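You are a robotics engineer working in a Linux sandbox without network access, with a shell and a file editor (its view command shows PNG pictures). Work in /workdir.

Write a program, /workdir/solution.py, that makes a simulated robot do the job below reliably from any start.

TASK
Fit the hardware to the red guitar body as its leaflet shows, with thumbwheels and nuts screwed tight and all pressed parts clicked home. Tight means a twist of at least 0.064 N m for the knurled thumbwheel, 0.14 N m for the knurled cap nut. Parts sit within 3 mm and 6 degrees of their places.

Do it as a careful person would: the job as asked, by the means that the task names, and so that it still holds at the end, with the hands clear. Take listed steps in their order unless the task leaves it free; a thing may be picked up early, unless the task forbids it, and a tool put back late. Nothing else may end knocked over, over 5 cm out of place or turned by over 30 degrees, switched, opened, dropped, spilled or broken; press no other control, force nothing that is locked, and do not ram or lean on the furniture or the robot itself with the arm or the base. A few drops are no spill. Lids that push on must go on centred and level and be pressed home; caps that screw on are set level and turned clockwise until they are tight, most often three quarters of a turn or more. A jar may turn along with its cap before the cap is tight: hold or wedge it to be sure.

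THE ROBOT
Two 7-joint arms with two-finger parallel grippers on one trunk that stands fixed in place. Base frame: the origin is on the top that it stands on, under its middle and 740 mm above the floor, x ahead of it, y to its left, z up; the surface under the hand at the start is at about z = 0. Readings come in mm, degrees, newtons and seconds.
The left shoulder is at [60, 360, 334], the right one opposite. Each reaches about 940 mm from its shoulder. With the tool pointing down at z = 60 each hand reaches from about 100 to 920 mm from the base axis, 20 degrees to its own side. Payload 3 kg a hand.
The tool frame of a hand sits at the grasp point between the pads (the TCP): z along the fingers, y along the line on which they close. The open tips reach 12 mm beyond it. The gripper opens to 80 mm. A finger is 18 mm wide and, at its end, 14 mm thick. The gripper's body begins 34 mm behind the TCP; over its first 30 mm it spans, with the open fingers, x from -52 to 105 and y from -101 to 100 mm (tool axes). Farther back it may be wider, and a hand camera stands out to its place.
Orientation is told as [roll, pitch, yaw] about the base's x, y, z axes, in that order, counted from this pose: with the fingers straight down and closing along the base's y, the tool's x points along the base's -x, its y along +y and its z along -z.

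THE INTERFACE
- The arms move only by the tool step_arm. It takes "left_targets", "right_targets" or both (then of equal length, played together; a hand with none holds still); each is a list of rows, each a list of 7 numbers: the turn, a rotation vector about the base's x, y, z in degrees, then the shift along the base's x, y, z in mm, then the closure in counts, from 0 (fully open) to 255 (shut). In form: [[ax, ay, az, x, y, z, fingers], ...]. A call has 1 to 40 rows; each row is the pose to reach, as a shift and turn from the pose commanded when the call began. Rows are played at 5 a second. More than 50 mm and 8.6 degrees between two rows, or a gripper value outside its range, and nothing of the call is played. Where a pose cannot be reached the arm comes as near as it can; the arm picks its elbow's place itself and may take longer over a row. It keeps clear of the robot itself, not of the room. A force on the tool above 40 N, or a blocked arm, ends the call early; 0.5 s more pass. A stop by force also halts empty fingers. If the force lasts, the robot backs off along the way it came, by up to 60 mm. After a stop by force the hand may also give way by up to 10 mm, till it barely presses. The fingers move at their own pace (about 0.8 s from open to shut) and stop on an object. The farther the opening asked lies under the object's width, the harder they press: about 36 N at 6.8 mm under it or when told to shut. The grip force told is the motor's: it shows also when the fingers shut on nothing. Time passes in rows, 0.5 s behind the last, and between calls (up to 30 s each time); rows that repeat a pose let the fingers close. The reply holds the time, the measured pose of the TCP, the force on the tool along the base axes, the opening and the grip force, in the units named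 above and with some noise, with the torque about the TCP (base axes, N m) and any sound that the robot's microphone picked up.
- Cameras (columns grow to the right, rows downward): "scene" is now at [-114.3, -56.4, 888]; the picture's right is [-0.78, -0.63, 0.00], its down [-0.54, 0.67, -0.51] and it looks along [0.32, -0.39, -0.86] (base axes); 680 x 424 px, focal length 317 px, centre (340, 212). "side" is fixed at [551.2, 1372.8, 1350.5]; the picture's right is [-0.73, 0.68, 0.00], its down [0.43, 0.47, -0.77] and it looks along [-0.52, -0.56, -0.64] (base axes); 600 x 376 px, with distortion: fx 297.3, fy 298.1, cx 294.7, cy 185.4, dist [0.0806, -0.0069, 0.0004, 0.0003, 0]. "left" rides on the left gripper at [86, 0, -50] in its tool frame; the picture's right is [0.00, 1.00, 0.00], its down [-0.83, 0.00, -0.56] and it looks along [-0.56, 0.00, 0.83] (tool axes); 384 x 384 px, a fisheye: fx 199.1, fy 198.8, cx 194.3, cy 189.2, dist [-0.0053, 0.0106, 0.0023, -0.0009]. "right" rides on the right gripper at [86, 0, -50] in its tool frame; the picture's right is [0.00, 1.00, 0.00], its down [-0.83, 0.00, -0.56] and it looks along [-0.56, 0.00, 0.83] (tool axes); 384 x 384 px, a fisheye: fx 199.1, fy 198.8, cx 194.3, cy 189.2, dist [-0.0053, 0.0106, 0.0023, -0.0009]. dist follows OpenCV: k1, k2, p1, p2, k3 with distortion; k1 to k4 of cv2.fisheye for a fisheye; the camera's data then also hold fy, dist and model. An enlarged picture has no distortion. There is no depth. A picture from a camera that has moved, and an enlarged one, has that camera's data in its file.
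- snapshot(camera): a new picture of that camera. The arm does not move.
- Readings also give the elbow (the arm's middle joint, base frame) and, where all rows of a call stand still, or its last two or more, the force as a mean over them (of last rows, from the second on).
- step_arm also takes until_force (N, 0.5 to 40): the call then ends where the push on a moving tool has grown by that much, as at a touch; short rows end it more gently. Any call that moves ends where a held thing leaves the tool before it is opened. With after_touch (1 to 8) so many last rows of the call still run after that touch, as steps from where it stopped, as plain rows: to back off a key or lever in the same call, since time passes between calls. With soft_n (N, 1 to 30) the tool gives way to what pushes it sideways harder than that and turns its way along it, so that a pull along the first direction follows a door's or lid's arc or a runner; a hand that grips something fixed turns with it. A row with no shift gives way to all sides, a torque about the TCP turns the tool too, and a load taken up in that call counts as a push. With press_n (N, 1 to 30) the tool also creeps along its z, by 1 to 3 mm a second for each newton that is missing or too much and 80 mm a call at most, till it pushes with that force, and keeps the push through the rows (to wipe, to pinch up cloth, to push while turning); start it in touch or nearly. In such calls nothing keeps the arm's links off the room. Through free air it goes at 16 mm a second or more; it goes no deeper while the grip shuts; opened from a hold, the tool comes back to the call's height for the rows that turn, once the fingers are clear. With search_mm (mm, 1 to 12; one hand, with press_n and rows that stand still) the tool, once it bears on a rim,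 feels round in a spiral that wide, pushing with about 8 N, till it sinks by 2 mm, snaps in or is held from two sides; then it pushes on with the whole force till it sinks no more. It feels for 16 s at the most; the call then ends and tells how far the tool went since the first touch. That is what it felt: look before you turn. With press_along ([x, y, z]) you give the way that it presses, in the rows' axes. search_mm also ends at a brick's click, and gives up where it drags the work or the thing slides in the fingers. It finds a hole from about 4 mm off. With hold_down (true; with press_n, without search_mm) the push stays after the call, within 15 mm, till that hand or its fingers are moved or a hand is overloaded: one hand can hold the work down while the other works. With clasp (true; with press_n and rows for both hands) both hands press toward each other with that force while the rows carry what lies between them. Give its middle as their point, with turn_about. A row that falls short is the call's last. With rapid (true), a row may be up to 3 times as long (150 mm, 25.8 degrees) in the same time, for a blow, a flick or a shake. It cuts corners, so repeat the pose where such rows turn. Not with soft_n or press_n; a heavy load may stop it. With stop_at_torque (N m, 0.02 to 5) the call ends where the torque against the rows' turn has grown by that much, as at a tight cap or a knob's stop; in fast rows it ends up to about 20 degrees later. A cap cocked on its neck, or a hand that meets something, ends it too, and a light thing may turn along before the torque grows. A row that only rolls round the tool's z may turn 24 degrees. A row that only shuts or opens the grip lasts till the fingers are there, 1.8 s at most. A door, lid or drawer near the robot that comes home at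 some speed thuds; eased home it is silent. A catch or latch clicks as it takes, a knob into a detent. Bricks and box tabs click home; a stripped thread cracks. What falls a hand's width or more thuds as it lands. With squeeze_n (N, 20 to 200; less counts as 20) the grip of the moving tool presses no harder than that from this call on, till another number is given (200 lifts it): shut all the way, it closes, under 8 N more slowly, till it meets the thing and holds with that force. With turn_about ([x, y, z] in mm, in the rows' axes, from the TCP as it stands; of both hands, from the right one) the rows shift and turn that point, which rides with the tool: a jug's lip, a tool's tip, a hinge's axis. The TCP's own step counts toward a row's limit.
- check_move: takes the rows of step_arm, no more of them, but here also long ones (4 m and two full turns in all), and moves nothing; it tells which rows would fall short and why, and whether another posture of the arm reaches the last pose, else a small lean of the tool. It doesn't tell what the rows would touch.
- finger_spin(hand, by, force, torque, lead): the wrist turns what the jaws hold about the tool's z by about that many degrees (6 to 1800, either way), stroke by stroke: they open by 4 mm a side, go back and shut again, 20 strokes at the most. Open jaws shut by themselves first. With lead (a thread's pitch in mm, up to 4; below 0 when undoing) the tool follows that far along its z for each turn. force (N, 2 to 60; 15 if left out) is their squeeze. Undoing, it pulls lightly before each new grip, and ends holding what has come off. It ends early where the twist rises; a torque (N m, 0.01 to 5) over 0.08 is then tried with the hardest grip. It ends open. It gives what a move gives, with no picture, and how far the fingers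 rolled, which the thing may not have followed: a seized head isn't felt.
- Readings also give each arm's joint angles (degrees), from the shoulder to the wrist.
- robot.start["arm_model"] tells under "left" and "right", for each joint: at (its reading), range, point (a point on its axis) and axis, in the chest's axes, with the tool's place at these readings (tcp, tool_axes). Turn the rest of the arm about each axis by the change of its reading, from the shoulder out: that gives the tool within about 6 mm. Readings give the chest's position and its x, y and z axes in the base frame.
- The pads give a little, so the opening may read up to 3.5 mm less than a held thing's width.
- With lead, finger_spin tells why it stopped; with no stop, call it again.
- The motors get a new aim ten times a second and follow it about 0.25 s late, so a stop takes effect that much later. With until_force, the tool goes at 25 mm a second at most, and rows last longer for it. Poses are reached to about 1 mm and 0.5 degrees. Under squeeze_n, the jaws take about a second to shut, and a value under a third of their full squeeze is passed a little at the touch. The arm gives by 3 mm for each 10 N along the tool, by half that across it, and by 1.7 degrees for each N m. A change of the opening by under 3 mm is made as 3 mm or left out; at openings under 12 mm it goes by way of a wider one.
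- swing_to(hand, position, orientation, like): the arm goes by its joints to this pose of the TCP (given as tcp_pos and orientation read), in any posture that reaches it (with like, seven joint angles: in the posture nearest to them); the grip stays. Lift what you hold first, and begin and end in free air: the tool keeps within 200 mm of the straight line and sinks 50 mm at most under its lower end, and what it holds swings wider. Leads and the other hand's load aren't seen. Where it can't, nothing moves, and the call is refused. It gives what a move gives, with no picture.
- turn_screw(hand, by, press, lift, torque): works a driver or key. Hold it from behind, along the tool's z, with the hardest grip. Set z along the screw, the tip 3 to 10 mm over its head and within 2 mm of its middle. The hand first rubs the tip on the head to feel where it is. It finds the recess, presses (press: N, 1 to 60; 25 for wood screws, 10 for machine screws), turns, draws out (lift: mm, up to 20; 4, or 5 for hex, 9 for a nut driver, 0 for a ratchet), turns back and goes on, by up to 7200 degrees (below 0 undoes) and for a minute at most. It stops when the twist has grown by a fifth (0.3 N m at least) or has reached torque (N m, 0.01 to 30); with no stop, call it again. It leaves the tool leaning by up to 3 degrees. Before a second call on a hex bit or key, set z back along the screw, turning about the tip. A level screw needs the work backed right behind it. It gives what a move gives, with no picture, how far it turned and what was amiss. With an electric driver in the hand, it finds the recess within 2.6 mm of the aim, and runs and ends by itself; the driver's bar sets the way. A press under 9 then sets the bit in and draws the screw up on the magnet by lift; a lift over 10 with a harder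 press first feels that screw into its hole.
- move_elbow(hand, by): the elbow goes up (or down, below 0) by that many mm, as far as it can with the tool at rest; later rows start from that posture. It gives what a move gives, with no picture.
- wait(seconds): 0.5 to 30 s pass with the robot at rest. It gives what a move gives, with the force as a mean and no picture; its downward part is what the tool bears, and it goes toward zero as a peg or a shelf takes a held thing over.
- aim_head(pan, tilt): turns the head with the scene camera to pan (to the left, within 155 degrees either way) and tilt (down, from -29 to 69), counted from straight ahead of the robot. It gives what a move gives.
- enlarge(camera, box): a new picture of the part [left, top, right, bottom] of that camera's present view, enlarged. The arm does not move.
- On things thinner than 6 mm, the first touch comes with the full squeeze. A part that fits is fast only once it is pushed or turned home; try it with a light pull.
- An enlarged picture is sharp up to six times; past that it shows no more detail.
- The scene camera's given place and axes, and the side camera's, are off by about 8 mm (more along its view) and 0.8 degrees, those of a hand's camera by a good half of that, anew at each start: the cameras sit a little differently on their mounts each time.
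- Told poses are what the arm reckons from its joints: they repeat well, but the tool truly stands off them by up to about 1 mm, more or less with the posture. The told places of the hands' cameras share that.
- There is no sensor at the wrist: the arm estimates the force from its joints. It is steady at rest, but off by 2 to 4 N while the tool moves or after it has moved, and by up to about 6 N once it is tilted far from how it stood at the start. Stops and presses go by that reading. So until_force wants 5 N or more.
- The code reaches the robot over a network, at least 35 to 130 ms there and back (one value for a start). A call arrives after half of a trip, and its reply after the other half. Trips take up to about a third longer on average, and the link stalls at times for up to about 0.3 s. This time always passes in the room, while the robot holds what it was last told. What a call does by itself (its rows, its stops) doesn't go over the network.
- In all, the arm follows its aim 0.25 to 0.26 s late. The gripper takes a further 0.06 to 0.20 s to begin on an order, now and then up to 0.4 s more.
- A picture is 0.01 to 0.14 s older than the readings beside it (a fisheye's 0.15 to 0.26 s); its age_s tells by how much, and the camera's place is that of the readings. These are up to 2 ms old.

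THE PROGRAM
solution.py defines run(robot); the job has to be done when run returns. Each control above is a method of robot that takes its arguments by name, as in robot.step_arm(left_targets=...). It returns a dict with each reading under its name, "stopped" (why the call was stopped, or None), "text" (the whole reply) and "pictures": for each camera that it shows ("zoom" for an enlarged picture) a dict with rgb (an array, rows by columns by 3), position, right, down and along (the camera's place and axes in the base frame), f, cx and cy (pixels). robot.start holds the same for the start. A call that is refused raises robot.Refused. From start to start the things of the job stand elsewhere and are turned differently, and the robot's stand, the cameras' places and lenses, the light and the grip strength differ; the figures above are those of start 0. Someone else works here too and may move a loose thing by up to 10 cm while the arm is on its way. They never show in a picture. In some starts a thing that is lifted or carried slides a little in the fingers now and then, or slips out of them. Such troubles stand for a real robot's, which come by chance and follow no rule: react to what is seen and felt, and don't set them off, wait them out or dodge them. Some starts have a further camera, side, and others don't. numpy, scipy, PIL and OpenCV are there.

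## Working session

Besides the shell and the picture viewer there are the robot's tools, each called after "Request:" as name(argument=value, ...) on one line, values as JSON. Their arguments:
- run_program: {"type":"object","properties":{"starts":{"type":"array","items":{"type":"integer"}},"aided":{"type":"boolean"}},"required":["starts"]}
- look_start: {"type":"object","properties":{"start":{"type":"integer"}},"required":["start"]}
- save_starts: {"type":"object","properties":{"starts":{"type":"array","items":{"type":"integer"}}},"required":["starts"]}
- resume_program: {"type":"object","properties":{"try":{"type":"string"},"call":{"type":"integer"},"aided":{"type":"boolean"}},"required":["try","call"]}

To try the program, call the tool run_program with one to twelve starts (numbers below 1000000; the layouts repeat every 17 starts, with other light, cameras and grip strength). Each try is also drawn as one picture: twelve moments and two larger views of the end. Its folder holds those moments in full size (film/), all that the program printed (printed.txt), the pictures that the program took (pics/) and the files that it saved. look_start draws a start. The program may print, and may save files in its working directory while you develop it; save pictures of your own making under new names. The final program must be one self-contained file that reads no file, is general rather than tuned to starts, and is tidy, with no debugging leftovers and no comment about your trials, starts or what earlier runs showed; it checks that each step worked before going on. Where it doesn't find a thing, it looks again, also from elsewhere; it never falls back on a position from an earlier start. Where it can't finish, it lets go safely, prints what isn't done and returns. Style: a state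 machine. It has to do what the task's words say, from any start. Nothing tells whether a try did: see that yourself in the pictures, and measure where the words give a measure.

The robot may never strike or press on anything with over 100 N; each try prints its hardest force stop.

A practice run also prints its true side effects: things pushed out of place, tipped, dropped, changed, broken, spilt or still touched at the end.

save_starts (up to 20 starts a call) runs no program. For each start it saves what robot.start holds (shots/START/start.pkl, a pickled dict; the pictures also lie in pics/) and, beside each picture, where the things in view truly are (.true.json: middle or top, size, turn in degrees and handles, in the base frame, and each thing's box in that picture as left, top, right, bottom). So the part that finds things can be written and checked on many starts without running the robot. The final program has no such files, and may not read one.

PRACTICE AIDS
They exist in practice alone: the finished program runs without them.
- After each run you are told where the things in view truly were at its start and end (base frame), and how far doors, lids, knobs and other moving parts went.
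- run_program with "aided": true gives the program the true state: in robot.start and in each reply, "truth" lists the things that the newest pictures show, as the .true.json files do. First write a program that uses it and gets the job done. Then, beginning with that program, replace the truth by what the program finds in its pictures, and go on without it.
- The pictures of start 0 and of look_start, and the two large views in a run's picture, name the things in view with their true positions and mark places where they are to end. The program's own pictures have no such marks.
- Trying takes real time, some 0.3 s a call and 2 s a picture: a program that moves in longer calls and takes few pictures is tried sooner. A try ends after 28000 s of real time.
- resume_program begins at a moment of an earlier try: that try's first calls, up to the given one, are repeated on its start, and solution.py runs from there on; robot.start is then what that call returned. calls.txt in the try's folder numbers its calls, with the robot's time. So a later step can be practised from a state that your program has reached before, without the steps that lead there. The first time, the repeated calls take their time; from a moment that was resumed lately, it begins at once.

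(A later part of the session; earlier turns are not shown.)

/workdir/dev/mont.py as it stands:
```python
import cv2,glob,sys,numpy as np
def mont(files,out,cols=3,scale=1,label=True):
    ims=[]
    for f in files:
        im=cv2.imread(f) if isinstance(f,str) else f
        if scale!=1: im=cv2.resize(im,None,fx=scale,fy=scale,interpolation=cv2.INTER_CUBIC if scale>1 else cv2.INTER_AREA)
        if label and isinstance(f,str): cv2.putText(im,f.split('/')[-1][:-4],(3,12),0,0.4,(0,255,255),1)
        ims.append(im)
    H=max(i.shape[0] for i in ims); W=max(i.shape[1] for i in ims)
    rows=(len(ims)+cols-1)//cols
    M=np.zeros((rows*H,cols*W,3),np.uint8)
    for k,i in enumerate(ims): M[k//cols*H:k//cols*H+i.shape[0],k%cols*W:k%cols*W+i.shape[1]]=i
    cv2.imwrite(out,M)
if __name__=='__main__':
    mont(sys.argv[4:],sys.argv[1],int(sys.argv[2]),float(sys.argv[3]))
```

```bash
cd /workdir; sed -n 290,540p src/70_job.py; cat dev/harness.py dev/st.py dev/sl.sh dev/ed.py
```

```text
            stopped = arm.call("finger_spin", hand=arm.side, by=by, force=30, torque=seat.torque * (1 if by > 0 else 2),
                               lead=0.8 * np.sign(by))
            arm.set_gap(grip.width + 8)
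            self.fast = by > 0 and "twist" in (stopped or "")
            if self.fast:
                break
        return State.CHECK

    def press(self):
        """Feels for the part from above with the fingertips, and presses it home."""
        arm, seat = self.arm, self.seat
        x, y, yaw, gap = seat.press or (0, 0, 0, 0)
        self.reworks += 1
        arm.rise()
        arm.set_gap(gap)
        tool = self.come_above(self.guitar @ self.place @ pose(x, y, seat.kind.height + 12, yaw=yaw), 180 if gap else 30, 9)
        touched = arm.move(raised(tool, -4), pace=1.5, until_force=9)
        for force in (14, 22, 30) if seat.press and touched else ():
            if not arm.snapped:
                arm.press(force)
        arm.relax()
        low_enough = bool(touched) and arm.tool[2, 3] < tool[2, 3] + 2
        self.fast = arm.snapped or (low_enough and (not seat.press or self.reworks > 1))
        return State.CHECK

    def check(self):
        """Looks whether the part sits in its place. Where eye and touch disagree, it is worked on again."""
        arm, seat, part, kind = self.arm, self.seat, self.part, self.seat.kind
        arm.rise(min(HOVER, arm.tool[2, 3] + 35))
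        arm.set_gap(70)
        self.see_guitar()
        seated = self.guitar @ self.place
        view = arm.look(carry(seated, kind.height / 2 * UP), kind.radius + 10)
        shape = Assembly([(kind.shape, self.place)], [])
        T = best_pose([view], shape, self.guitar @ offsets(z=np.arange(-4, 8.1, 0.5)))
        T = fit_shape([view], shape, T, seated, (0.3, 0.3, 3, 1, 1, bool(kind.symmetry)))
        high, sure = (inverse(seated) @ T @ self.place)[2, 3], agreement(view, shape, T)
        arm.rise()
        looks_home = sure > 0.4 and high < (0.7 * seat.catch if seat.torque else 3.5)
        if self.fast and (looks_home or self.reworks > 1):
            print(f"Step {seat.step}: the {kind.name} is fitted ({high:+.1f} mm, {sure:.2f}).")
            seat.done = part.fitted = True
            self.inserted, self.strikes = False, 0
            return State.CHOOSE
        print(f"The {kind.name} is not home yet ({high:+.1f} mm, {sure:.2f}).")
        self.strikes += 1
        if self.reworks < 3:
            return State.SCREW if seat.torque else State.PRESS
        self.inserted = False
        self.chores.append(part)
        return State.CHOOSE

    # -- getting out of trouble

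    def recover(self):
        """Gets the hand clear after a setback, and goes on from what it then holds."""
        arm, part = self.arm, self.part
        if not self.right.calibrated:
            return State.START
        if self.held is not None and self.is_holding():
            arm.rise()
            return State.CARRY if self.strikes % 3 and not self.chores else State.SET_DOWN
        if self.held is not None:
            part.pose = pose(*arm.tool[:2, 3])
        self.let_go(max(self.grasp.gap if self.grasp else 0, arm.read("finger_gap")))
        arm.rise()
        if self.inserted:
            self.come_above(self.guitar @ self.place @ pose(z=part.kind.height + 12), 30, 35)
            return State.CHECK
        if not self.surveys or self.strikes % 6 == 0:
            return State.SURVEY
        return State.SEEK if part else State.CHOOSE

    def finish(self):
        """Sets down what the hand still holds, takes the hand away and tells how things stand."""
        arm = self.arm
        undone = [seat.kind.name for seat in self.seats if not seat.done]
        print("Not done: " + ", ".join(undone) if undone else "All the hardware is fitted.")
        if self.held is not None:
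            arm.move(raised(arm.tool, 10 - arm.tool[2, 3]), pace=3, until_force=8)
            self.let_go(self.grasp.gap)
        arm.rise()
        arm.park()
        return State.DONE

    # -- what the states share

    def take_up(self, arm):
        """Goes on with this arm, with the other one out of its way."""
        if arm is not self.arm:
            self.arm.park()
            self.arm = arm
        if not arm.calibrated:
            self.calibrate(arm, [])

    def calibrate(self, arm, views):
        """Finds the error of a hand's camera on the guitar; the first arm also fixes the guitar's pose."""
        guitar, known = self.room.guitar, arm.other.calibrated
        for x, y, z, yaw, pitch in ((0, 0, 220, 0, 10), (0, 30, 140, -80, 0), (0, -60, 140, 80, 0), (0, 0, 200, 150, 10),
                                    (0, 0, 200, -150, 10), (0, 60, 110, 0, 0), (-20, -60, 110, 0, 0)):
            if arm.go(guitar @ pose(x, y, z, yaw=yaw, pitch=pitch) @ FINGERS_DOWN):
                views.append(arm.look(carry(guitar, np.array([-10.0, y, 0])), 0.8 * z))
        for yaw, distance in ((0, 200), (90, 300), (180, 220), (-90, 260), (45, 180), (-45, 340), (135, 240)):
            if len(views) < 5 and arm.face(carry(guitar, np.array([-30.0, 70, 0])), distance, [yaw]):
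                views.append(arm.look(carry(guitar, np.array([-20.0, 40, 0])), 150))
        filled = [seat.pose[:3, 3] for seat in self.seats if seat.done]
        cavities = [cavity for cavity in GUITAR_CAVITIES if all(cavity.distance(point) > 0 for point in filled)]
        if len(views) < 2 or not cavities:
            raise Setback(f"the {arm.side} camera does not see enough of the guitar")
        guitar, error, share = fit_guitar(views, cavities, guitar, arm.error, known)
        if share < 0.5:
            raise Setback(f"the {arm.side} camera does not make out the guitar's cavities")
        self.room.guitar, arm.error, arm.calibrated = guitar, error, True

    def viewpoints(self):
        """Points of the bench round the guitar, row by row in a zigzag."""
        columns = (290, 150, -10, -175, -330)
        points = np.array([(x, y, -GUITAR_TOP) for row, y in enumerate((-370, -220, -60, 100, 265, 440))
                           for x in columns[::1 if row % 2 else -1] if abs(x) > 100 or abs(y) > 150])
        points = carry(self.room.guitar, points)
        from_feet = np.linalg.norm(points[:, None, :2] - self.room.arm_feet, axis=2).min(1)
        return points[(self.room.distance(points + 100 * UP) > -15) & (from_feet > 100)]

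    def find_again(self, views, half, floors):
        """Renews the part's pose from views of the square round it; False if they do not show it."""
        part = self.part
        sightings = find_parts(views, self.room, part.pose[:2, 3], half, {part.kind: self.wanted[part.kind]}, floors)
        for sighting in sift(sightings, {part.kind: 1}, [other for other in self.room.parts if other is not part]):
            part.pose = sighting.pose
            return True
        return False

    def look_closer(self, views):
        """Refines the part's pose with one more view, unless the part is hidden; returns the views that count."""
        part, kind = self.part, self.part.kind
        view = self.arm.look(carry(part.pose, kind.body.top * UP), kind.radius + 16)
        view = view if part.pose[2, 3] >= GUITAR_TOP else view.without(self.room.guitar_outline)
        if view.shows(carry(part.pose, kind.probes)).mean() < 0.6:
            return views
        steps = np.arange(-6, 6.1, 0.8)
        poses = part.pose[None] if views else part.pose @ offsets(x=steps, y=steps, yaw=steps[::2] if kind.symmetry else [0])
        T = best_pose([view], kind.shape, poses)
        T = fit_shape(views + [view], kind.shape, T, T, (2, 2, 0.7 * len(views), 0, 0, 3 * bool(kind.symmetry)))
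        if agreement(view, kind.shape, T) > 0.4 - 0.1 * len(views):
            part.pose = raised(T, part.pose[2, 3] - T[2, 3])
            return views + [view]
        if not part.sighted:
            raise Setback("it is not where it was")
        return views

    def will_be_awkward(self, part):
        """Whether a part stands on another one, or will have no square grasp when its turn comes."""
        earlier = list(itertools.takewhile(lambda seat: seat.kind is not part.kind, self.seats))
        then = copy.copy(self.room)
        then.parts = ([Part(seat.kind, then.guitar @ seat.pose) for seat in earlier]
                      + [other for other in then.loose if all(other.kind is not seat.kind for seat in earlier)])
        return (part.pose[2, 3] > part.kind.rest + 1
                or Approach(self.arms, then, part, self.random).to_fit().cost > self.COMFORTABLE)

    def reach_down(self, above=0):
        """Lowers the hand to the chosen grasp, or to a little above it; returns by how much it falls short."""
        arm, tool = self.arm, raised(self.part.pose @ self.grasp.tool, above)
        arm.ease(backed(self.room, tool, 30), within=0.35)
        arm.move(tool, pace=10, until_force=10)
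        arm.settle()
        return np.linalg.norm(arm.tool[:3, 3] - tool[:3, 3])

    def come_above(self, spot, step, height):
        """Takes the empty hand to a height above a spot, turned by the best multiple of `step`; returns its pose there."""
        self.arm.rise()
        _, posture, tool = cheapest(self.arm, [(0, T, T) for T in spot @ offsets(yaw=range(0, 360, step)) @ FINGERS_DOWN])
        if posture is None:
            raise Setback("the arm does not reach its seat")
        self.arm.travel(posture)
        self.arm.ease(raised(tool, height))
        return tool

    def is_holding(self):
        width = self.grasp.grip.width
        return max(1.2, width - 4.5) < self.arm.read("finger_gap") < width + 2.5

    def see_held(self, held, least=-np.inf):
        """The part's pose in the hand as the camera sees it, and how sure that is. Below `least` it looks farther."""
        kind = self.part.kind
        view = self.arm.look(carry(self.arm.tool @ held, kind.height / 2 * UP), kind.radius + 6)
        for slides in (offsets(x=[0]), offsets(x=np.arange(-4, 4.1), z=np.arange(-2, 8.1), pitch=range(-15, 16, 3))):
            T = fit_shape([view], kind.shape, best_pose([view], kind.shape, view.tool @ slides @ held), view.tool,
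                          (1, 0.4, 1, 0.5, 2, bool(kind.symmetry)), (2, 1.2, 0.7, 0.4))
            if agreement(view, kind.shape, T) > least:
                break
        return inverse(view.tool) @ T, agreement(view, kind.shape, T)

    def follow_slide(self):
        """Takes account of how the part has slid in the fingers; False if the camera cannot tell."""
        if not self.is_holding():
            raise Setback("it has slipped out of the fingers")
        former, former_sure = self.first_sight
        sight, sure = self.see_held(former, 0.7 * former_sure)
        if sure < 0.5 * former_sure:
            return False
        slide = sight @ inverse(former)
        if np.linalg.norm(sight[:3, 3] - former[:3, 3]) > 0.8 or lean(slide) > 1.5:
            self.held, self.first_sight = slide @ self.held, (sight, sure)
        if lean(slide) > 8:
            raise Setback(f"it has turned by {lean(slide):.0f} degrees in the fingers")
        return True

    def see_guitar(self):
        """Finds the guitar anew round the seat, as this posture's camera sees it."""
        guitar = self.room.guitar
        view = self.arm.look((guitar @ self.place)[:3, 3], 75)
        fitted = [(part.kind.shape, inverse(guitar) @ part.pose) for part in self.room.parts
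                  if part.fitted or (part is self.part and self.inserted)]
        in_hand = [] if self.held is None else [(self.part.kind.shape, inverse(guitar) @ view.tool @ self.held)]
        scene = Assembly([(Shape(GUITAR_FIXTURES.blocks[:-4], GUITAR_CAVITIES), np.eye(4)), *fitted], in_hand)
        self.guitar = fit_shape([view], scene, guitar, guitar @ self.place, (1, 1, 0.7, 0.1, 0.1, 0.2))

    def seated_tool(self):
        return self.guitar @ self.place @ inverse(self.held)

    def height(self):
        """How high the held part is above its seat."""
        return self.arm.tool[2, 3] - self.seated_tool()[2, 3]

    def let_go(self, gap):
        self.arm.relax()
        self.arm.set_gap(gap)
        self.held, self.arm.load = None, np.zeros((0, 3))


def gripped(part, grip, tool):
    """A part's pose in the tool frame once the fingers have centred it and turned it along their pads."""
    held = inverse(tool) @ part.pose
    _, across, _, middle = (held @ grip.frame)[:3].T
    if not part.kind.symmetry:
        return pose(y=-middle[1]) @ held
    skew = np.cross(across, (0, np.sign(across[1]), 0))
    return twist((0, 0, 0, *np.degrees(np.arcsin(np.linalg.norm(skew))) * unit(skew))) @ pose(y=-middle @ across / across[1]) @ held


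def run(robot):
    Job(robot).run()
# runs the job with logging
import sys,traceback,time,os,re,pickle
sys.path.insert(0,'/workdir/dev')
os.environ.setdefault('OMP_NUM_THREADS','1')
import sol
from sol import *
from tap import Tap
from pfit import draw
cv2.setNumThreads(1)
np.set_printoptions(suppress=True,linewidth=200,precision=2)
N=int(re.search(r'start(\d+)',os.getcwd()).group(1)) if 'start' in os.getcwd() else -1
def vec(T): return np.r_[T[:3,3],Rotation.from_matrix(T[:3,:3]).as_rotvec(degrees=True)]
class Stop(Exception): pass
def main(robot,stop_at=None,keep=False,prepare=None):
    so=sys.stdout; sys.stdout=open('log.txt','w',buffering=1); t0=time.time(); tap=Tap(robot,keep); job=Job(tap); cur=['']
    fit0=sol.fit_shape
    def fit(views,shape,start,frame,spread,*a):
        T=fit0(views,shape,start,frame,spread,*a)
        if cur[0] not in('SURVEY','SEEK','SIGHT'):
            who=sys._getframe(1).f_code.co_name; v=views[-1]
            print('      #%d %s d'%(tap.n,who),vec(inverse(frame)@T@inverse(start)@frame),'%.2f'%agreement(v,shape,T))
            cv2.imwrite('o%04d_%s.jpg'%(tap.n,who),draw(v,shape,T))
        return T
    sol.fit_shape=fit
    for st in State:
        if st.name=='DONE': continue
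        def wrap(st=st,f=getattr(job,st.name.lower())):
            cur[0]=tap.tag=st.name
            if st.name==stop_at: raise Stop
            tap.f.write('== %s\n'%st.name); x=''
            if st.name=='LOCATE': g=job.grasp; x='%s at %s %s c%d %s tilt%d q%s'%(job.part.kind.name,job.part.pose[:3,3].round(),g.arm.side,g.cost,'square' if not job.chores else 'relay' if g.push is None else '%s%s'%('drag' if g.drag else 'push',(job.part.pose[:3,:3]@g.push).round()),180-lean(g.tool),g.posture.round())
            if st.name in('SIGHT','SEEK','PLAN'): x='%s %s'%(job.part.kind.name,job.part.pose[:3,3].round(1))
            if st.name in('SNAP','SCREW','RELEASE') and job.held is not None: x='h%.1f snapped=%s'%(job.height(),job.arm.snapped)
            print('  [%d %.0fs cpu%.0f] %s %s'%(tap.n,tap.last['clock'],time.process_time(),st.name,x))
            if st.name in('CHOOSE','SURVEY','SEEK','SIGHT'):
                try: pickle.dump(dict(room=job.room,seats=job.seats,errors=[a.error for a in job.arms],cal=[a.calibrated for a in job.arms],side=job.arm.side,surveys=job.surveys,chores=job.chores,part=job.part,strikes=job.strikes,state=st.name),open('s%04d.pkl'%tap.n,'wb'))
                except Exception as e: print('no pickle',e)
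            r=f()
            if st.name=='SURVEY': print('   stock:',' '.join('%s(%d,%d,%d)%.2f%s'%(p.kind.name.split()[-1][:5],*p.pose[:3,3].round(),p.score,'*'*(p in job.chores)) for p in job.room.loose))
            if st.name in('SEEK','SIGHT') and r.name=='CHOOSE': print('   stock: found',job.part.pose[:3,3].round(1),'%.0f'%heading(job.part.pose))
            return r
        setattr(job,st.name.lower(),wrap)
    try:
        if prepare: prepare(job)
        job.run()
    except Stop: pass
    except Exception: traceback.print_exc(file=sys.stdout)
    if keep: tap.save(G=job.room.guitar,error=job.arms[0].error)
    sys.stdout=so
    print('done %d/20, setbacks %d, %.0f s, real %.0f, cpu %.0f'%(sum(s.done for s in job.seats),open('log.txt').read().count('] RECOVER'),tap.last['clock'],time.time()-t0,time.process_time()))
# load a saved state of a run as a Job with a stand-in robot
import sys,pickle,glob,re
sys.path.insert(0,'/workdir/dev')
from sol import *
import sol
np.set_printoptions(suppress=True,linewidth=200,precision=2)
class R: pass
def load(run,n):
    fs=sorted(glob.glob('/workdir/runs/%s/s[0-9]*.pkl'%run)); f=[f for f in fs if int(f[-8:-4])<=n][-1]
    d=pickle.load(open(f,'rb')); N=int(re.search(r'start(\d+)',run).group(1))
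    r=R(); r.start=pickle.load(open('/workdir/shots/%d/start.pkl'%(N%17),'rb')); job=Job(r)
    room=d['room']; job.room=room; job.seats=d['seats']; job.chores=d['chores']; job.part=d['part']; job.strikes=d['strikes']; job.surveys=d['surveys']
    kinds={k.name:k for k in vars(sol).values() if isinstance(k,Kind)}
    for p in room.parts+job.seats+job.chores+[job.part]*bool(job.part): p.kind=kinds[p.kind.name]
    for a,e,c in zip(job.arms,d['errors'],d['cal']):
        a.room=room; a.error=e; a.calibrated=c; a.rest=np.array(Arm.PARKED[a.side],float); a.reply=dict(r.start); a.reply[a.side+'_joint angles']=a.rest
    return job
#!/bin/bash
# short log: one line per seat
python3 - "$@" <<'P'
import sys,re
for d in sys.argv[1:]:
    print('=====',d); line=''
    for l in open('/workdir/runs/%s/log.txt'%d):
        l=l.rstrip()
        m=re.match(r'  \[(\d+) (\d+)s cpu\d+\] (\w+) ?(.*)',l)
        if m:
            n,t,s,x=m.groups()
            if s=='CHOOSE': 
                if ' ' in line and not re.search(r'SIGHT@\d+$',line): print(line); line=''
                line=line or '%s/%ss'%(n,t)
            elif s=='LOCATE': line+=' '+re.sub(r' q\[.*','',x).replace(' at ',' ').replace('. ',' ').replace('  ',' ')
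            elif s in('SNAP','SCREW','RELEASE'): line+=' %s:%s'%(s[:3],x.replace(' snapped=False','').replace(' snapped=True','!'))
            elif s in('SIGHT','SEEK','SURVEY','RECOVER','SET_DOWN','NUDGE','PRESS','FINISH'): line+=' %s@%s'%(s,n)
        elif l.startswith('      #') or l.startswith('   stock'): pass
        elif l.startswith('Step'): line+=' OK'+l[l.index('fitted')+6:] if 'fitted' in l else l
        else: line+=' <<%s>>'%l[:200]
    print(line)
P
def sub(p,old,new):
    p='/workdir/src/'+p if '/' not in p else p
    s=open(p).read(); assert s.count(old)==1,(p,old,s.count(old)); open(p,'w').write(s.replace(old,new))
def between(p,a,b,new):
    p='/workdir/src/'+p if '/' not in p else p
    s=open(p).read(); i=s.index(a); j=s.index(b,i) if b else len(s); open(p,'w').write(s[:i]+new+s[j:])
```

```bash
cd /workdir; dev/sl.sh 033_start44 | cut -c1-330 | head -30; ls runs/033_start44 | head; ls runs/033_start44/pics | sed -n 1,400p | tr '\n' ' ' | cut -c1-1500; cat runs/033_start44/printed.txt | head
```

```text
===== 033_start44
 SURVEY@30
112/148s SIGHT@112 tailpiece [ 210 -244  0.] left c283 relay tilt8 SET_DOWN@166
175/251s SIGHT@175 SEEK@176
187/268s thumbwheel [ 495 -704  0.] right c125 relay tilt14 SET_DOWN@203
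211/301s SIGHT@211 thumbwheel [ 123 -551  0.] right c244 relay tilt14 <<PICK (thumbwheel): the fingers shut to 0.0 mm>> RECOVER@233 SEEK@236
246/348s SIGHT@246 thumbwheel [ 87 -502  0.] right c312 relay tilt42 SET_DOWN@271 <<SET_DOWN (thumbwheel): it has turned by 9 degrees in the fingers>> RECOVER@276 SET_DOWN@276
284/395s SIGHT@284 bridge [ 189 -396  0.] right c692 drag[ 14 -38 -0.] tilt28 NUDGE@301 SIGHT@313 bridge [ 194 -407  0.] right c618 drag[ 15 -73  0.] tilt35 NUDGE@328 SIGHT@340 SEEK@345
352/526s SIGHT@352 bridge [ 193 -412  0.] right c604 relay tilt41 SET_DOWN@382
393/596s SIGHT@393 cap nut [577 160  0.] right c101 relay tilt16 SET_DOWN@418
426/639s SIGHT@426 battery [426 -85  0.] right c227 relay tilt15 <<PICK (battery): the fingers shut to 0.0 mm>> RECOVER@449 SEEK@452
459/679s battery [422 -93  0.] right c430 drag[-68 48 -0.] tilt4 NUDGE@468 SIGHT@477 battery [407 -73  0.] right c88 relay tilt4 SET_DOWN@502
510/761s SIGHT@510 gold pickup [111 190  0.] right c146 relay tilt21 SET_DOWN@532
540/803s SIGHT@540 knob [ 514 -461  0.] right c460 drag[-15 -56  0.] tilt3 NUDGE@554 SIGHT@566 SEEK@571 SURVEY@588
675/1000s SIGHT@675 knob [ 251 -473  0.] right c173 relay tilt26 SET_DOWN@709
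717/1082s SIGHT@717 knob [ 579 -536  0.] right c59 relay tilt9 SET_DOWN@742
750/1131s tailpiece [228 124  0.] right c57 square tilt0 REL:h-0.1 OK (-0.0 mm, 0.95).
801/1188s thumbwheel [590 64  0.] right c45 square tilt0 REL:h3.7 SCR: OK (+0.2 mm, 0.88).
858/1345s thumbwheel [ 620 -627  0.] right c106 square tilt0 <<CARRY (thumbwheel): it cannot be fitted as it lies in the fingers>> RECOVER@881 SET_DOWN@881
889/1382s thumbwheel [ 634 -611  0.] right c82 square tilt0 <<CARRY (thumbwheel): it cannot be fitted as it lies in the fingers>> RECOVER@910 SET_DOWN@910
919/1415s thumbwheel [ 634 -611  0.] right c83 square tilt0 <<CARRY (thumbwheel): it cannot be fitted as it lies in the fingers>> RECOVER@935 SET_DOWN@935
944/1443s thumbwheel [ 634 -611  0.] right c82 square tilt0 <<CARRY (thumbwheel): it cannot be fitted as it lies in the fingers>> RECOVER@960 SET_DOWN@960
968/1472s thumbwheel [ 634 -611  0.] right c81 square tilt0 <<CARRY (thumbwheel): it cannot be fitted as it lies in the fingers>> RECOVER@989 SET_DOWN@989
997/1504s thumbwheel [ 634 -611  0.] right c80 square tilt0 <<CARRY (thumbwheel): it cannot be fitted as it lies in the fingers>> RECOVER@1018 SET_DOWN@1018
1026/1537s thumbwheel [ 634 -611  0.] right c82 square tilt0 <<CARRY (thumbwheel): it cannot be fitted as it lies in the fingers>> RECOVER@1044 SET_DOWN@1044
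1052/1568s thumbwheel [ 634 -611  0.] right c85 square tilt0 <<CARRY (thumbwheel): it cannot be fitted as it lies in the fingers>> RECOVER@1073 SET_DOWN@1073
1081/1600s thumbwheel [ 634 -611  0.] right c87 square tilt0 <<CARRY (thumbwheel): it cannot be fitted as it lies in the fingers>> RECOVER@1102 SET_DOWN@1102
1110/1633s thumbwheel [ 634 -611  0.] right c92 square tilt0 <<CARRY (thumbwheel): it cannot be fitted as it lies in the fingers>> RECOVER@1126 SET_DOWN@1126
1134/1662s thumbwheel [ 634 -611  0.] right c119 square tilt0 <<CARRY (thumbwheel): it cannot be fitted as it lies in the fingers>> RECOVER@1152 SET_DOWN@1152
1161/1692s thumbwheel [ 634 -611  0.] right c119 square tilt0 <<CARRY (thumbwheel): it cannot be fitted as it lies in the fingers>> RECOVER@1182 SET_DOWN@1182
calls.txt
film
film.png
log.txt
o0150_look_closer.jpg
o0153_look_closer.jpg
o0165_see_held.jpg
o0170_see_held.jpg
o0192_look_closer.jpg
o0195_look_closer.jpg
000_left.json 000_left.png 000_right.json 000_right.png 000_scene.json 000_scene.png 000_side.json 000_side.png 010_zoom.json 010_zoom.png 013_zoom.json 013_zoom.png 017_zoom.json 017_zoom.png 021_zoom.json 021_zoom.png 024_zoom.json 024_zoom.png 028_zoom.json 028_zoom.png 033_zoom.json 033_zoom.png 036_zoom.json 036_zoom.png 042_zoom.json 042_zoom.png 046_zoom.json 046_zoom.png 050_zoom.json 050_zoom.png 053_zoom.json 053_zoom.png 057_zoom.json 057_zoom.png 062_zoom.json 062_zoom.png 067_zoom.json 067_zoom.png 071_zoom.json 071_zoom.png 074_zoom.json 074_zoom.png 078_zoom.json 078_zoom.png 081_zoom.json 081_zoom.png 085_zoom.json 085_zoom.png 088_zoom.json 088_zoom.png 092_zoom.json 092_zoom.png 097_zoom.json 097_zoom.png 1000_zoom.json 1000_zoom.png 1005_zoom.json 1005_zoom.png 100_zoom.json 100_zoom.png 1016_zoom.json 1016_zoom.png 1019_zoom.json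 1019_zoom.png 1026_zoom.json 1026_zoom.png 1030_zoom.json 1030_zoom.png 1040_zoom.json 1040_zoom.png 1043_zoom.json 1043_zoom.png 104_zoom.json 104_zoom.png 1055_zoom.json 1055_zoom.png 1059_zoom.json 1059_zoom.png 1070_zoom.json 1070_zoom.png 1073_zoom.json 1073_zoom.png 107_zoom.json 107_zoom.png 1085_zoom.json 1085_zoom.png 1089_zoom.json 1089_zoom.png 1099_zoom.json 1099_zoom.png 1102_zoom.json 1102_zoom.png 110_zoom.json 110_zoom.png 1111_zoom.json 1111_zoom.png 1115_zoom.json 1115_zoom.png 1125_zoom.json 1125_zoom.png 1128_zoom.json 1128_zoom.png 1140_zoom.json 1140_zoom.png 1145_zoom.json 1145_zoom.png 1155_zoom.json 1155_z
done 2/20, setbacks 33, 2339 s, real 2277, cpu 187
```

```bash
cd /workdir; ls runs/033_start44/pics/5[4-8]*_zoom.png; python3 dev/mont.py pics/m.png 3 1 $(ls runs/033_start44/pics/5[4-8]?_zoom.png | head -9)
```

```text
runs/033_start44/pics/541_zoom.png
runs/033_start44/pics/553_zoom.png
runs/033_start44/pics/557_zoom.png
runs/033_start44/pics/567_zoom.png
runs/033_start44/pics/573_zoom.png
runs/033_start44/pics/576_zoom.png
runs/033_start44/pics/583_zoom.png
runs/033_start44/pics/589_zoom.png
```

View /workdir/pics/m.png

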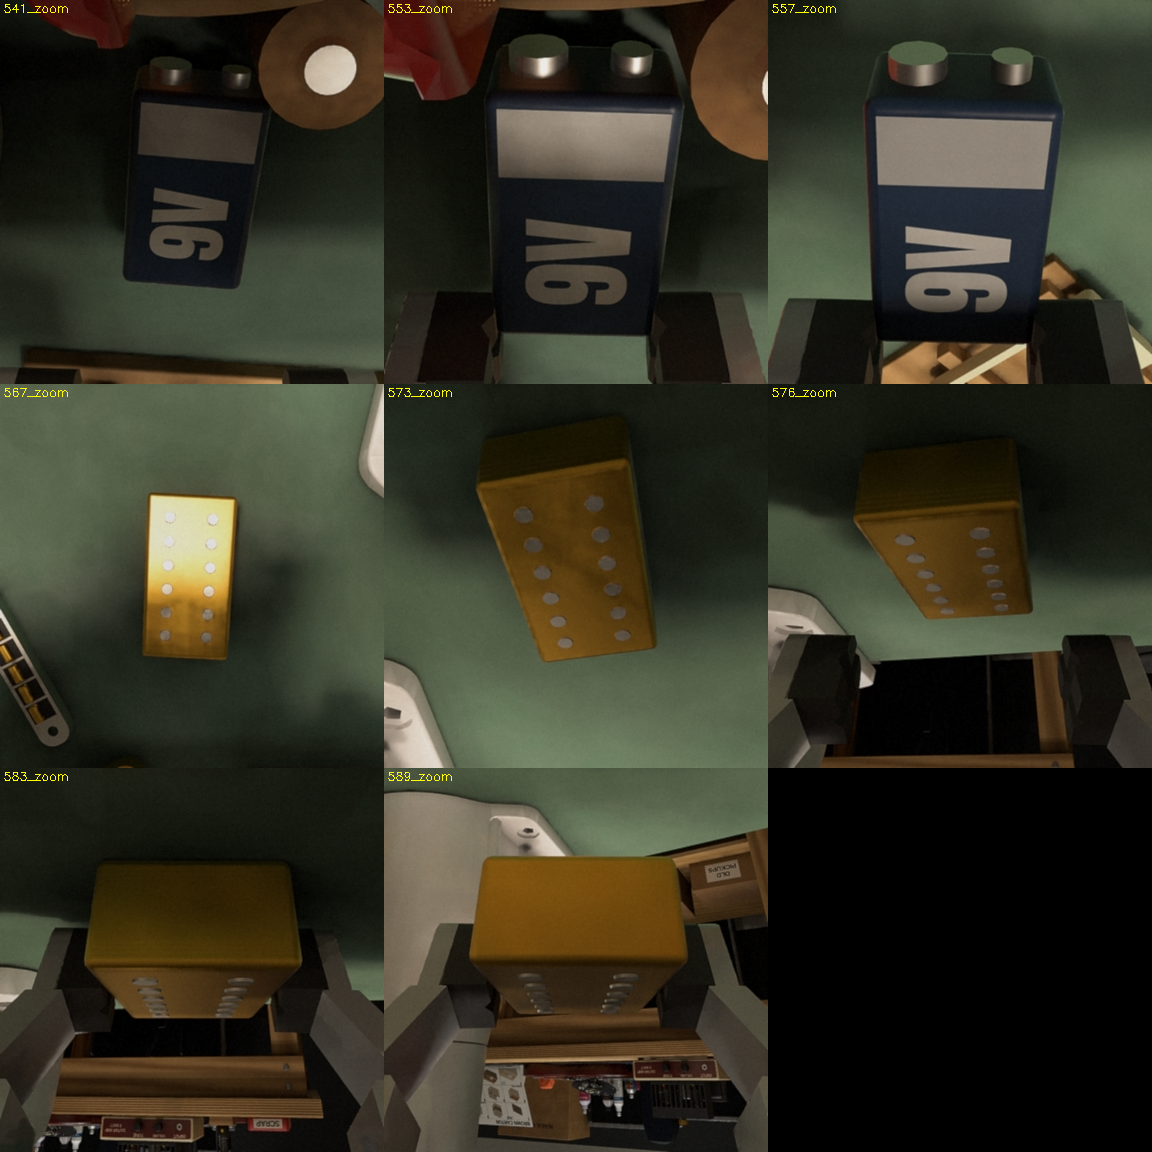

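```bash
cd /workdir; python3 dev/mont.py pics/m.png 4 0.8 $(ls runs/033_start44/pics/6[0-5]?_zoom.png | head -12); cat dev/tap.py
```

```text
# wraps the robot: logs calls, keeps every picture with the truth beside it
import pickle,time,re,numpy as np
def short(v):
    if isinstance(v,list) and v and isinstance(v[0],list): return '%dx%s'%(len(v),np.round(v[-1],1).tolist())
    return str(np.round(v,1).tolist()) if isinstance(v,(list,float)) else str(v)
class Tap:
    def __init__(s,robot,keep=True):
        s.r=robot; s.start=robot.start; s.Refused=robot.Refused; s.log=[]; s.tag=''; s.last=robot.start; s.f=open('tap.txt','w',buffering=1); s.n=0; s.keep=keep
    def __getattr__(s,name):
        f=getattr(s.r,name)
        def call(**k):
            a=' '.join('%s=%s'%(x.replace('_targets',''),short(y)) for x,y in k.items() if x not in('position','orientation','hand'))
            side=k.get('hand') or k.get('camera') or ('left' if 'left_targets' in k else 'right')
            try: r=f(**k)
            except s.r.Refused as e: s.f.write('   REFUSED %s %s: %s\n'%(name,a,e)); raise
            s.n+=1
            if 'clock' in r and 'right_tcp_pos' in r:
                s.last=r; txt=' / '.join(l for l in r['text'].split('\n') if not re.match(r'(left|right)[_ ]|chest|clock|head pan|stops so far',l))
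                s.f.write('%d %.0fs %s %s -> %s F%s gap%s q%s %s\n'%(s.n,r['clock'],name,a,r[side+'_tcp_pos'],r[side+'_ft_force'],r[side+'_finger_gap'],np.round(r[side+'_joint angles']).astype(int).tolist(),re.sub(r'; the commanded.*| \((right|left) hand\)','',txt)[:240]))
            else: s.f.write('%d %s %s %s\n'%(s.n,name,a,r['text'][:300].replace('\n',' / ') if name=='check_move' else ''))
            if name in('enlarge','snapshot') and s.keep:
                s.log.append(dict(tag=s.tag,side=k['camera'],pic=list(r['pictures'].values())[0],truth=r.get('truth'),st={a:b for a,b in s.last.items() if a not in('pictures','arm_model','truth')}))
            return r
        return call
    def save(s,**extra): pickle.dump(dict(log=s.log,**extra),open('D.pkl','wb'))
```

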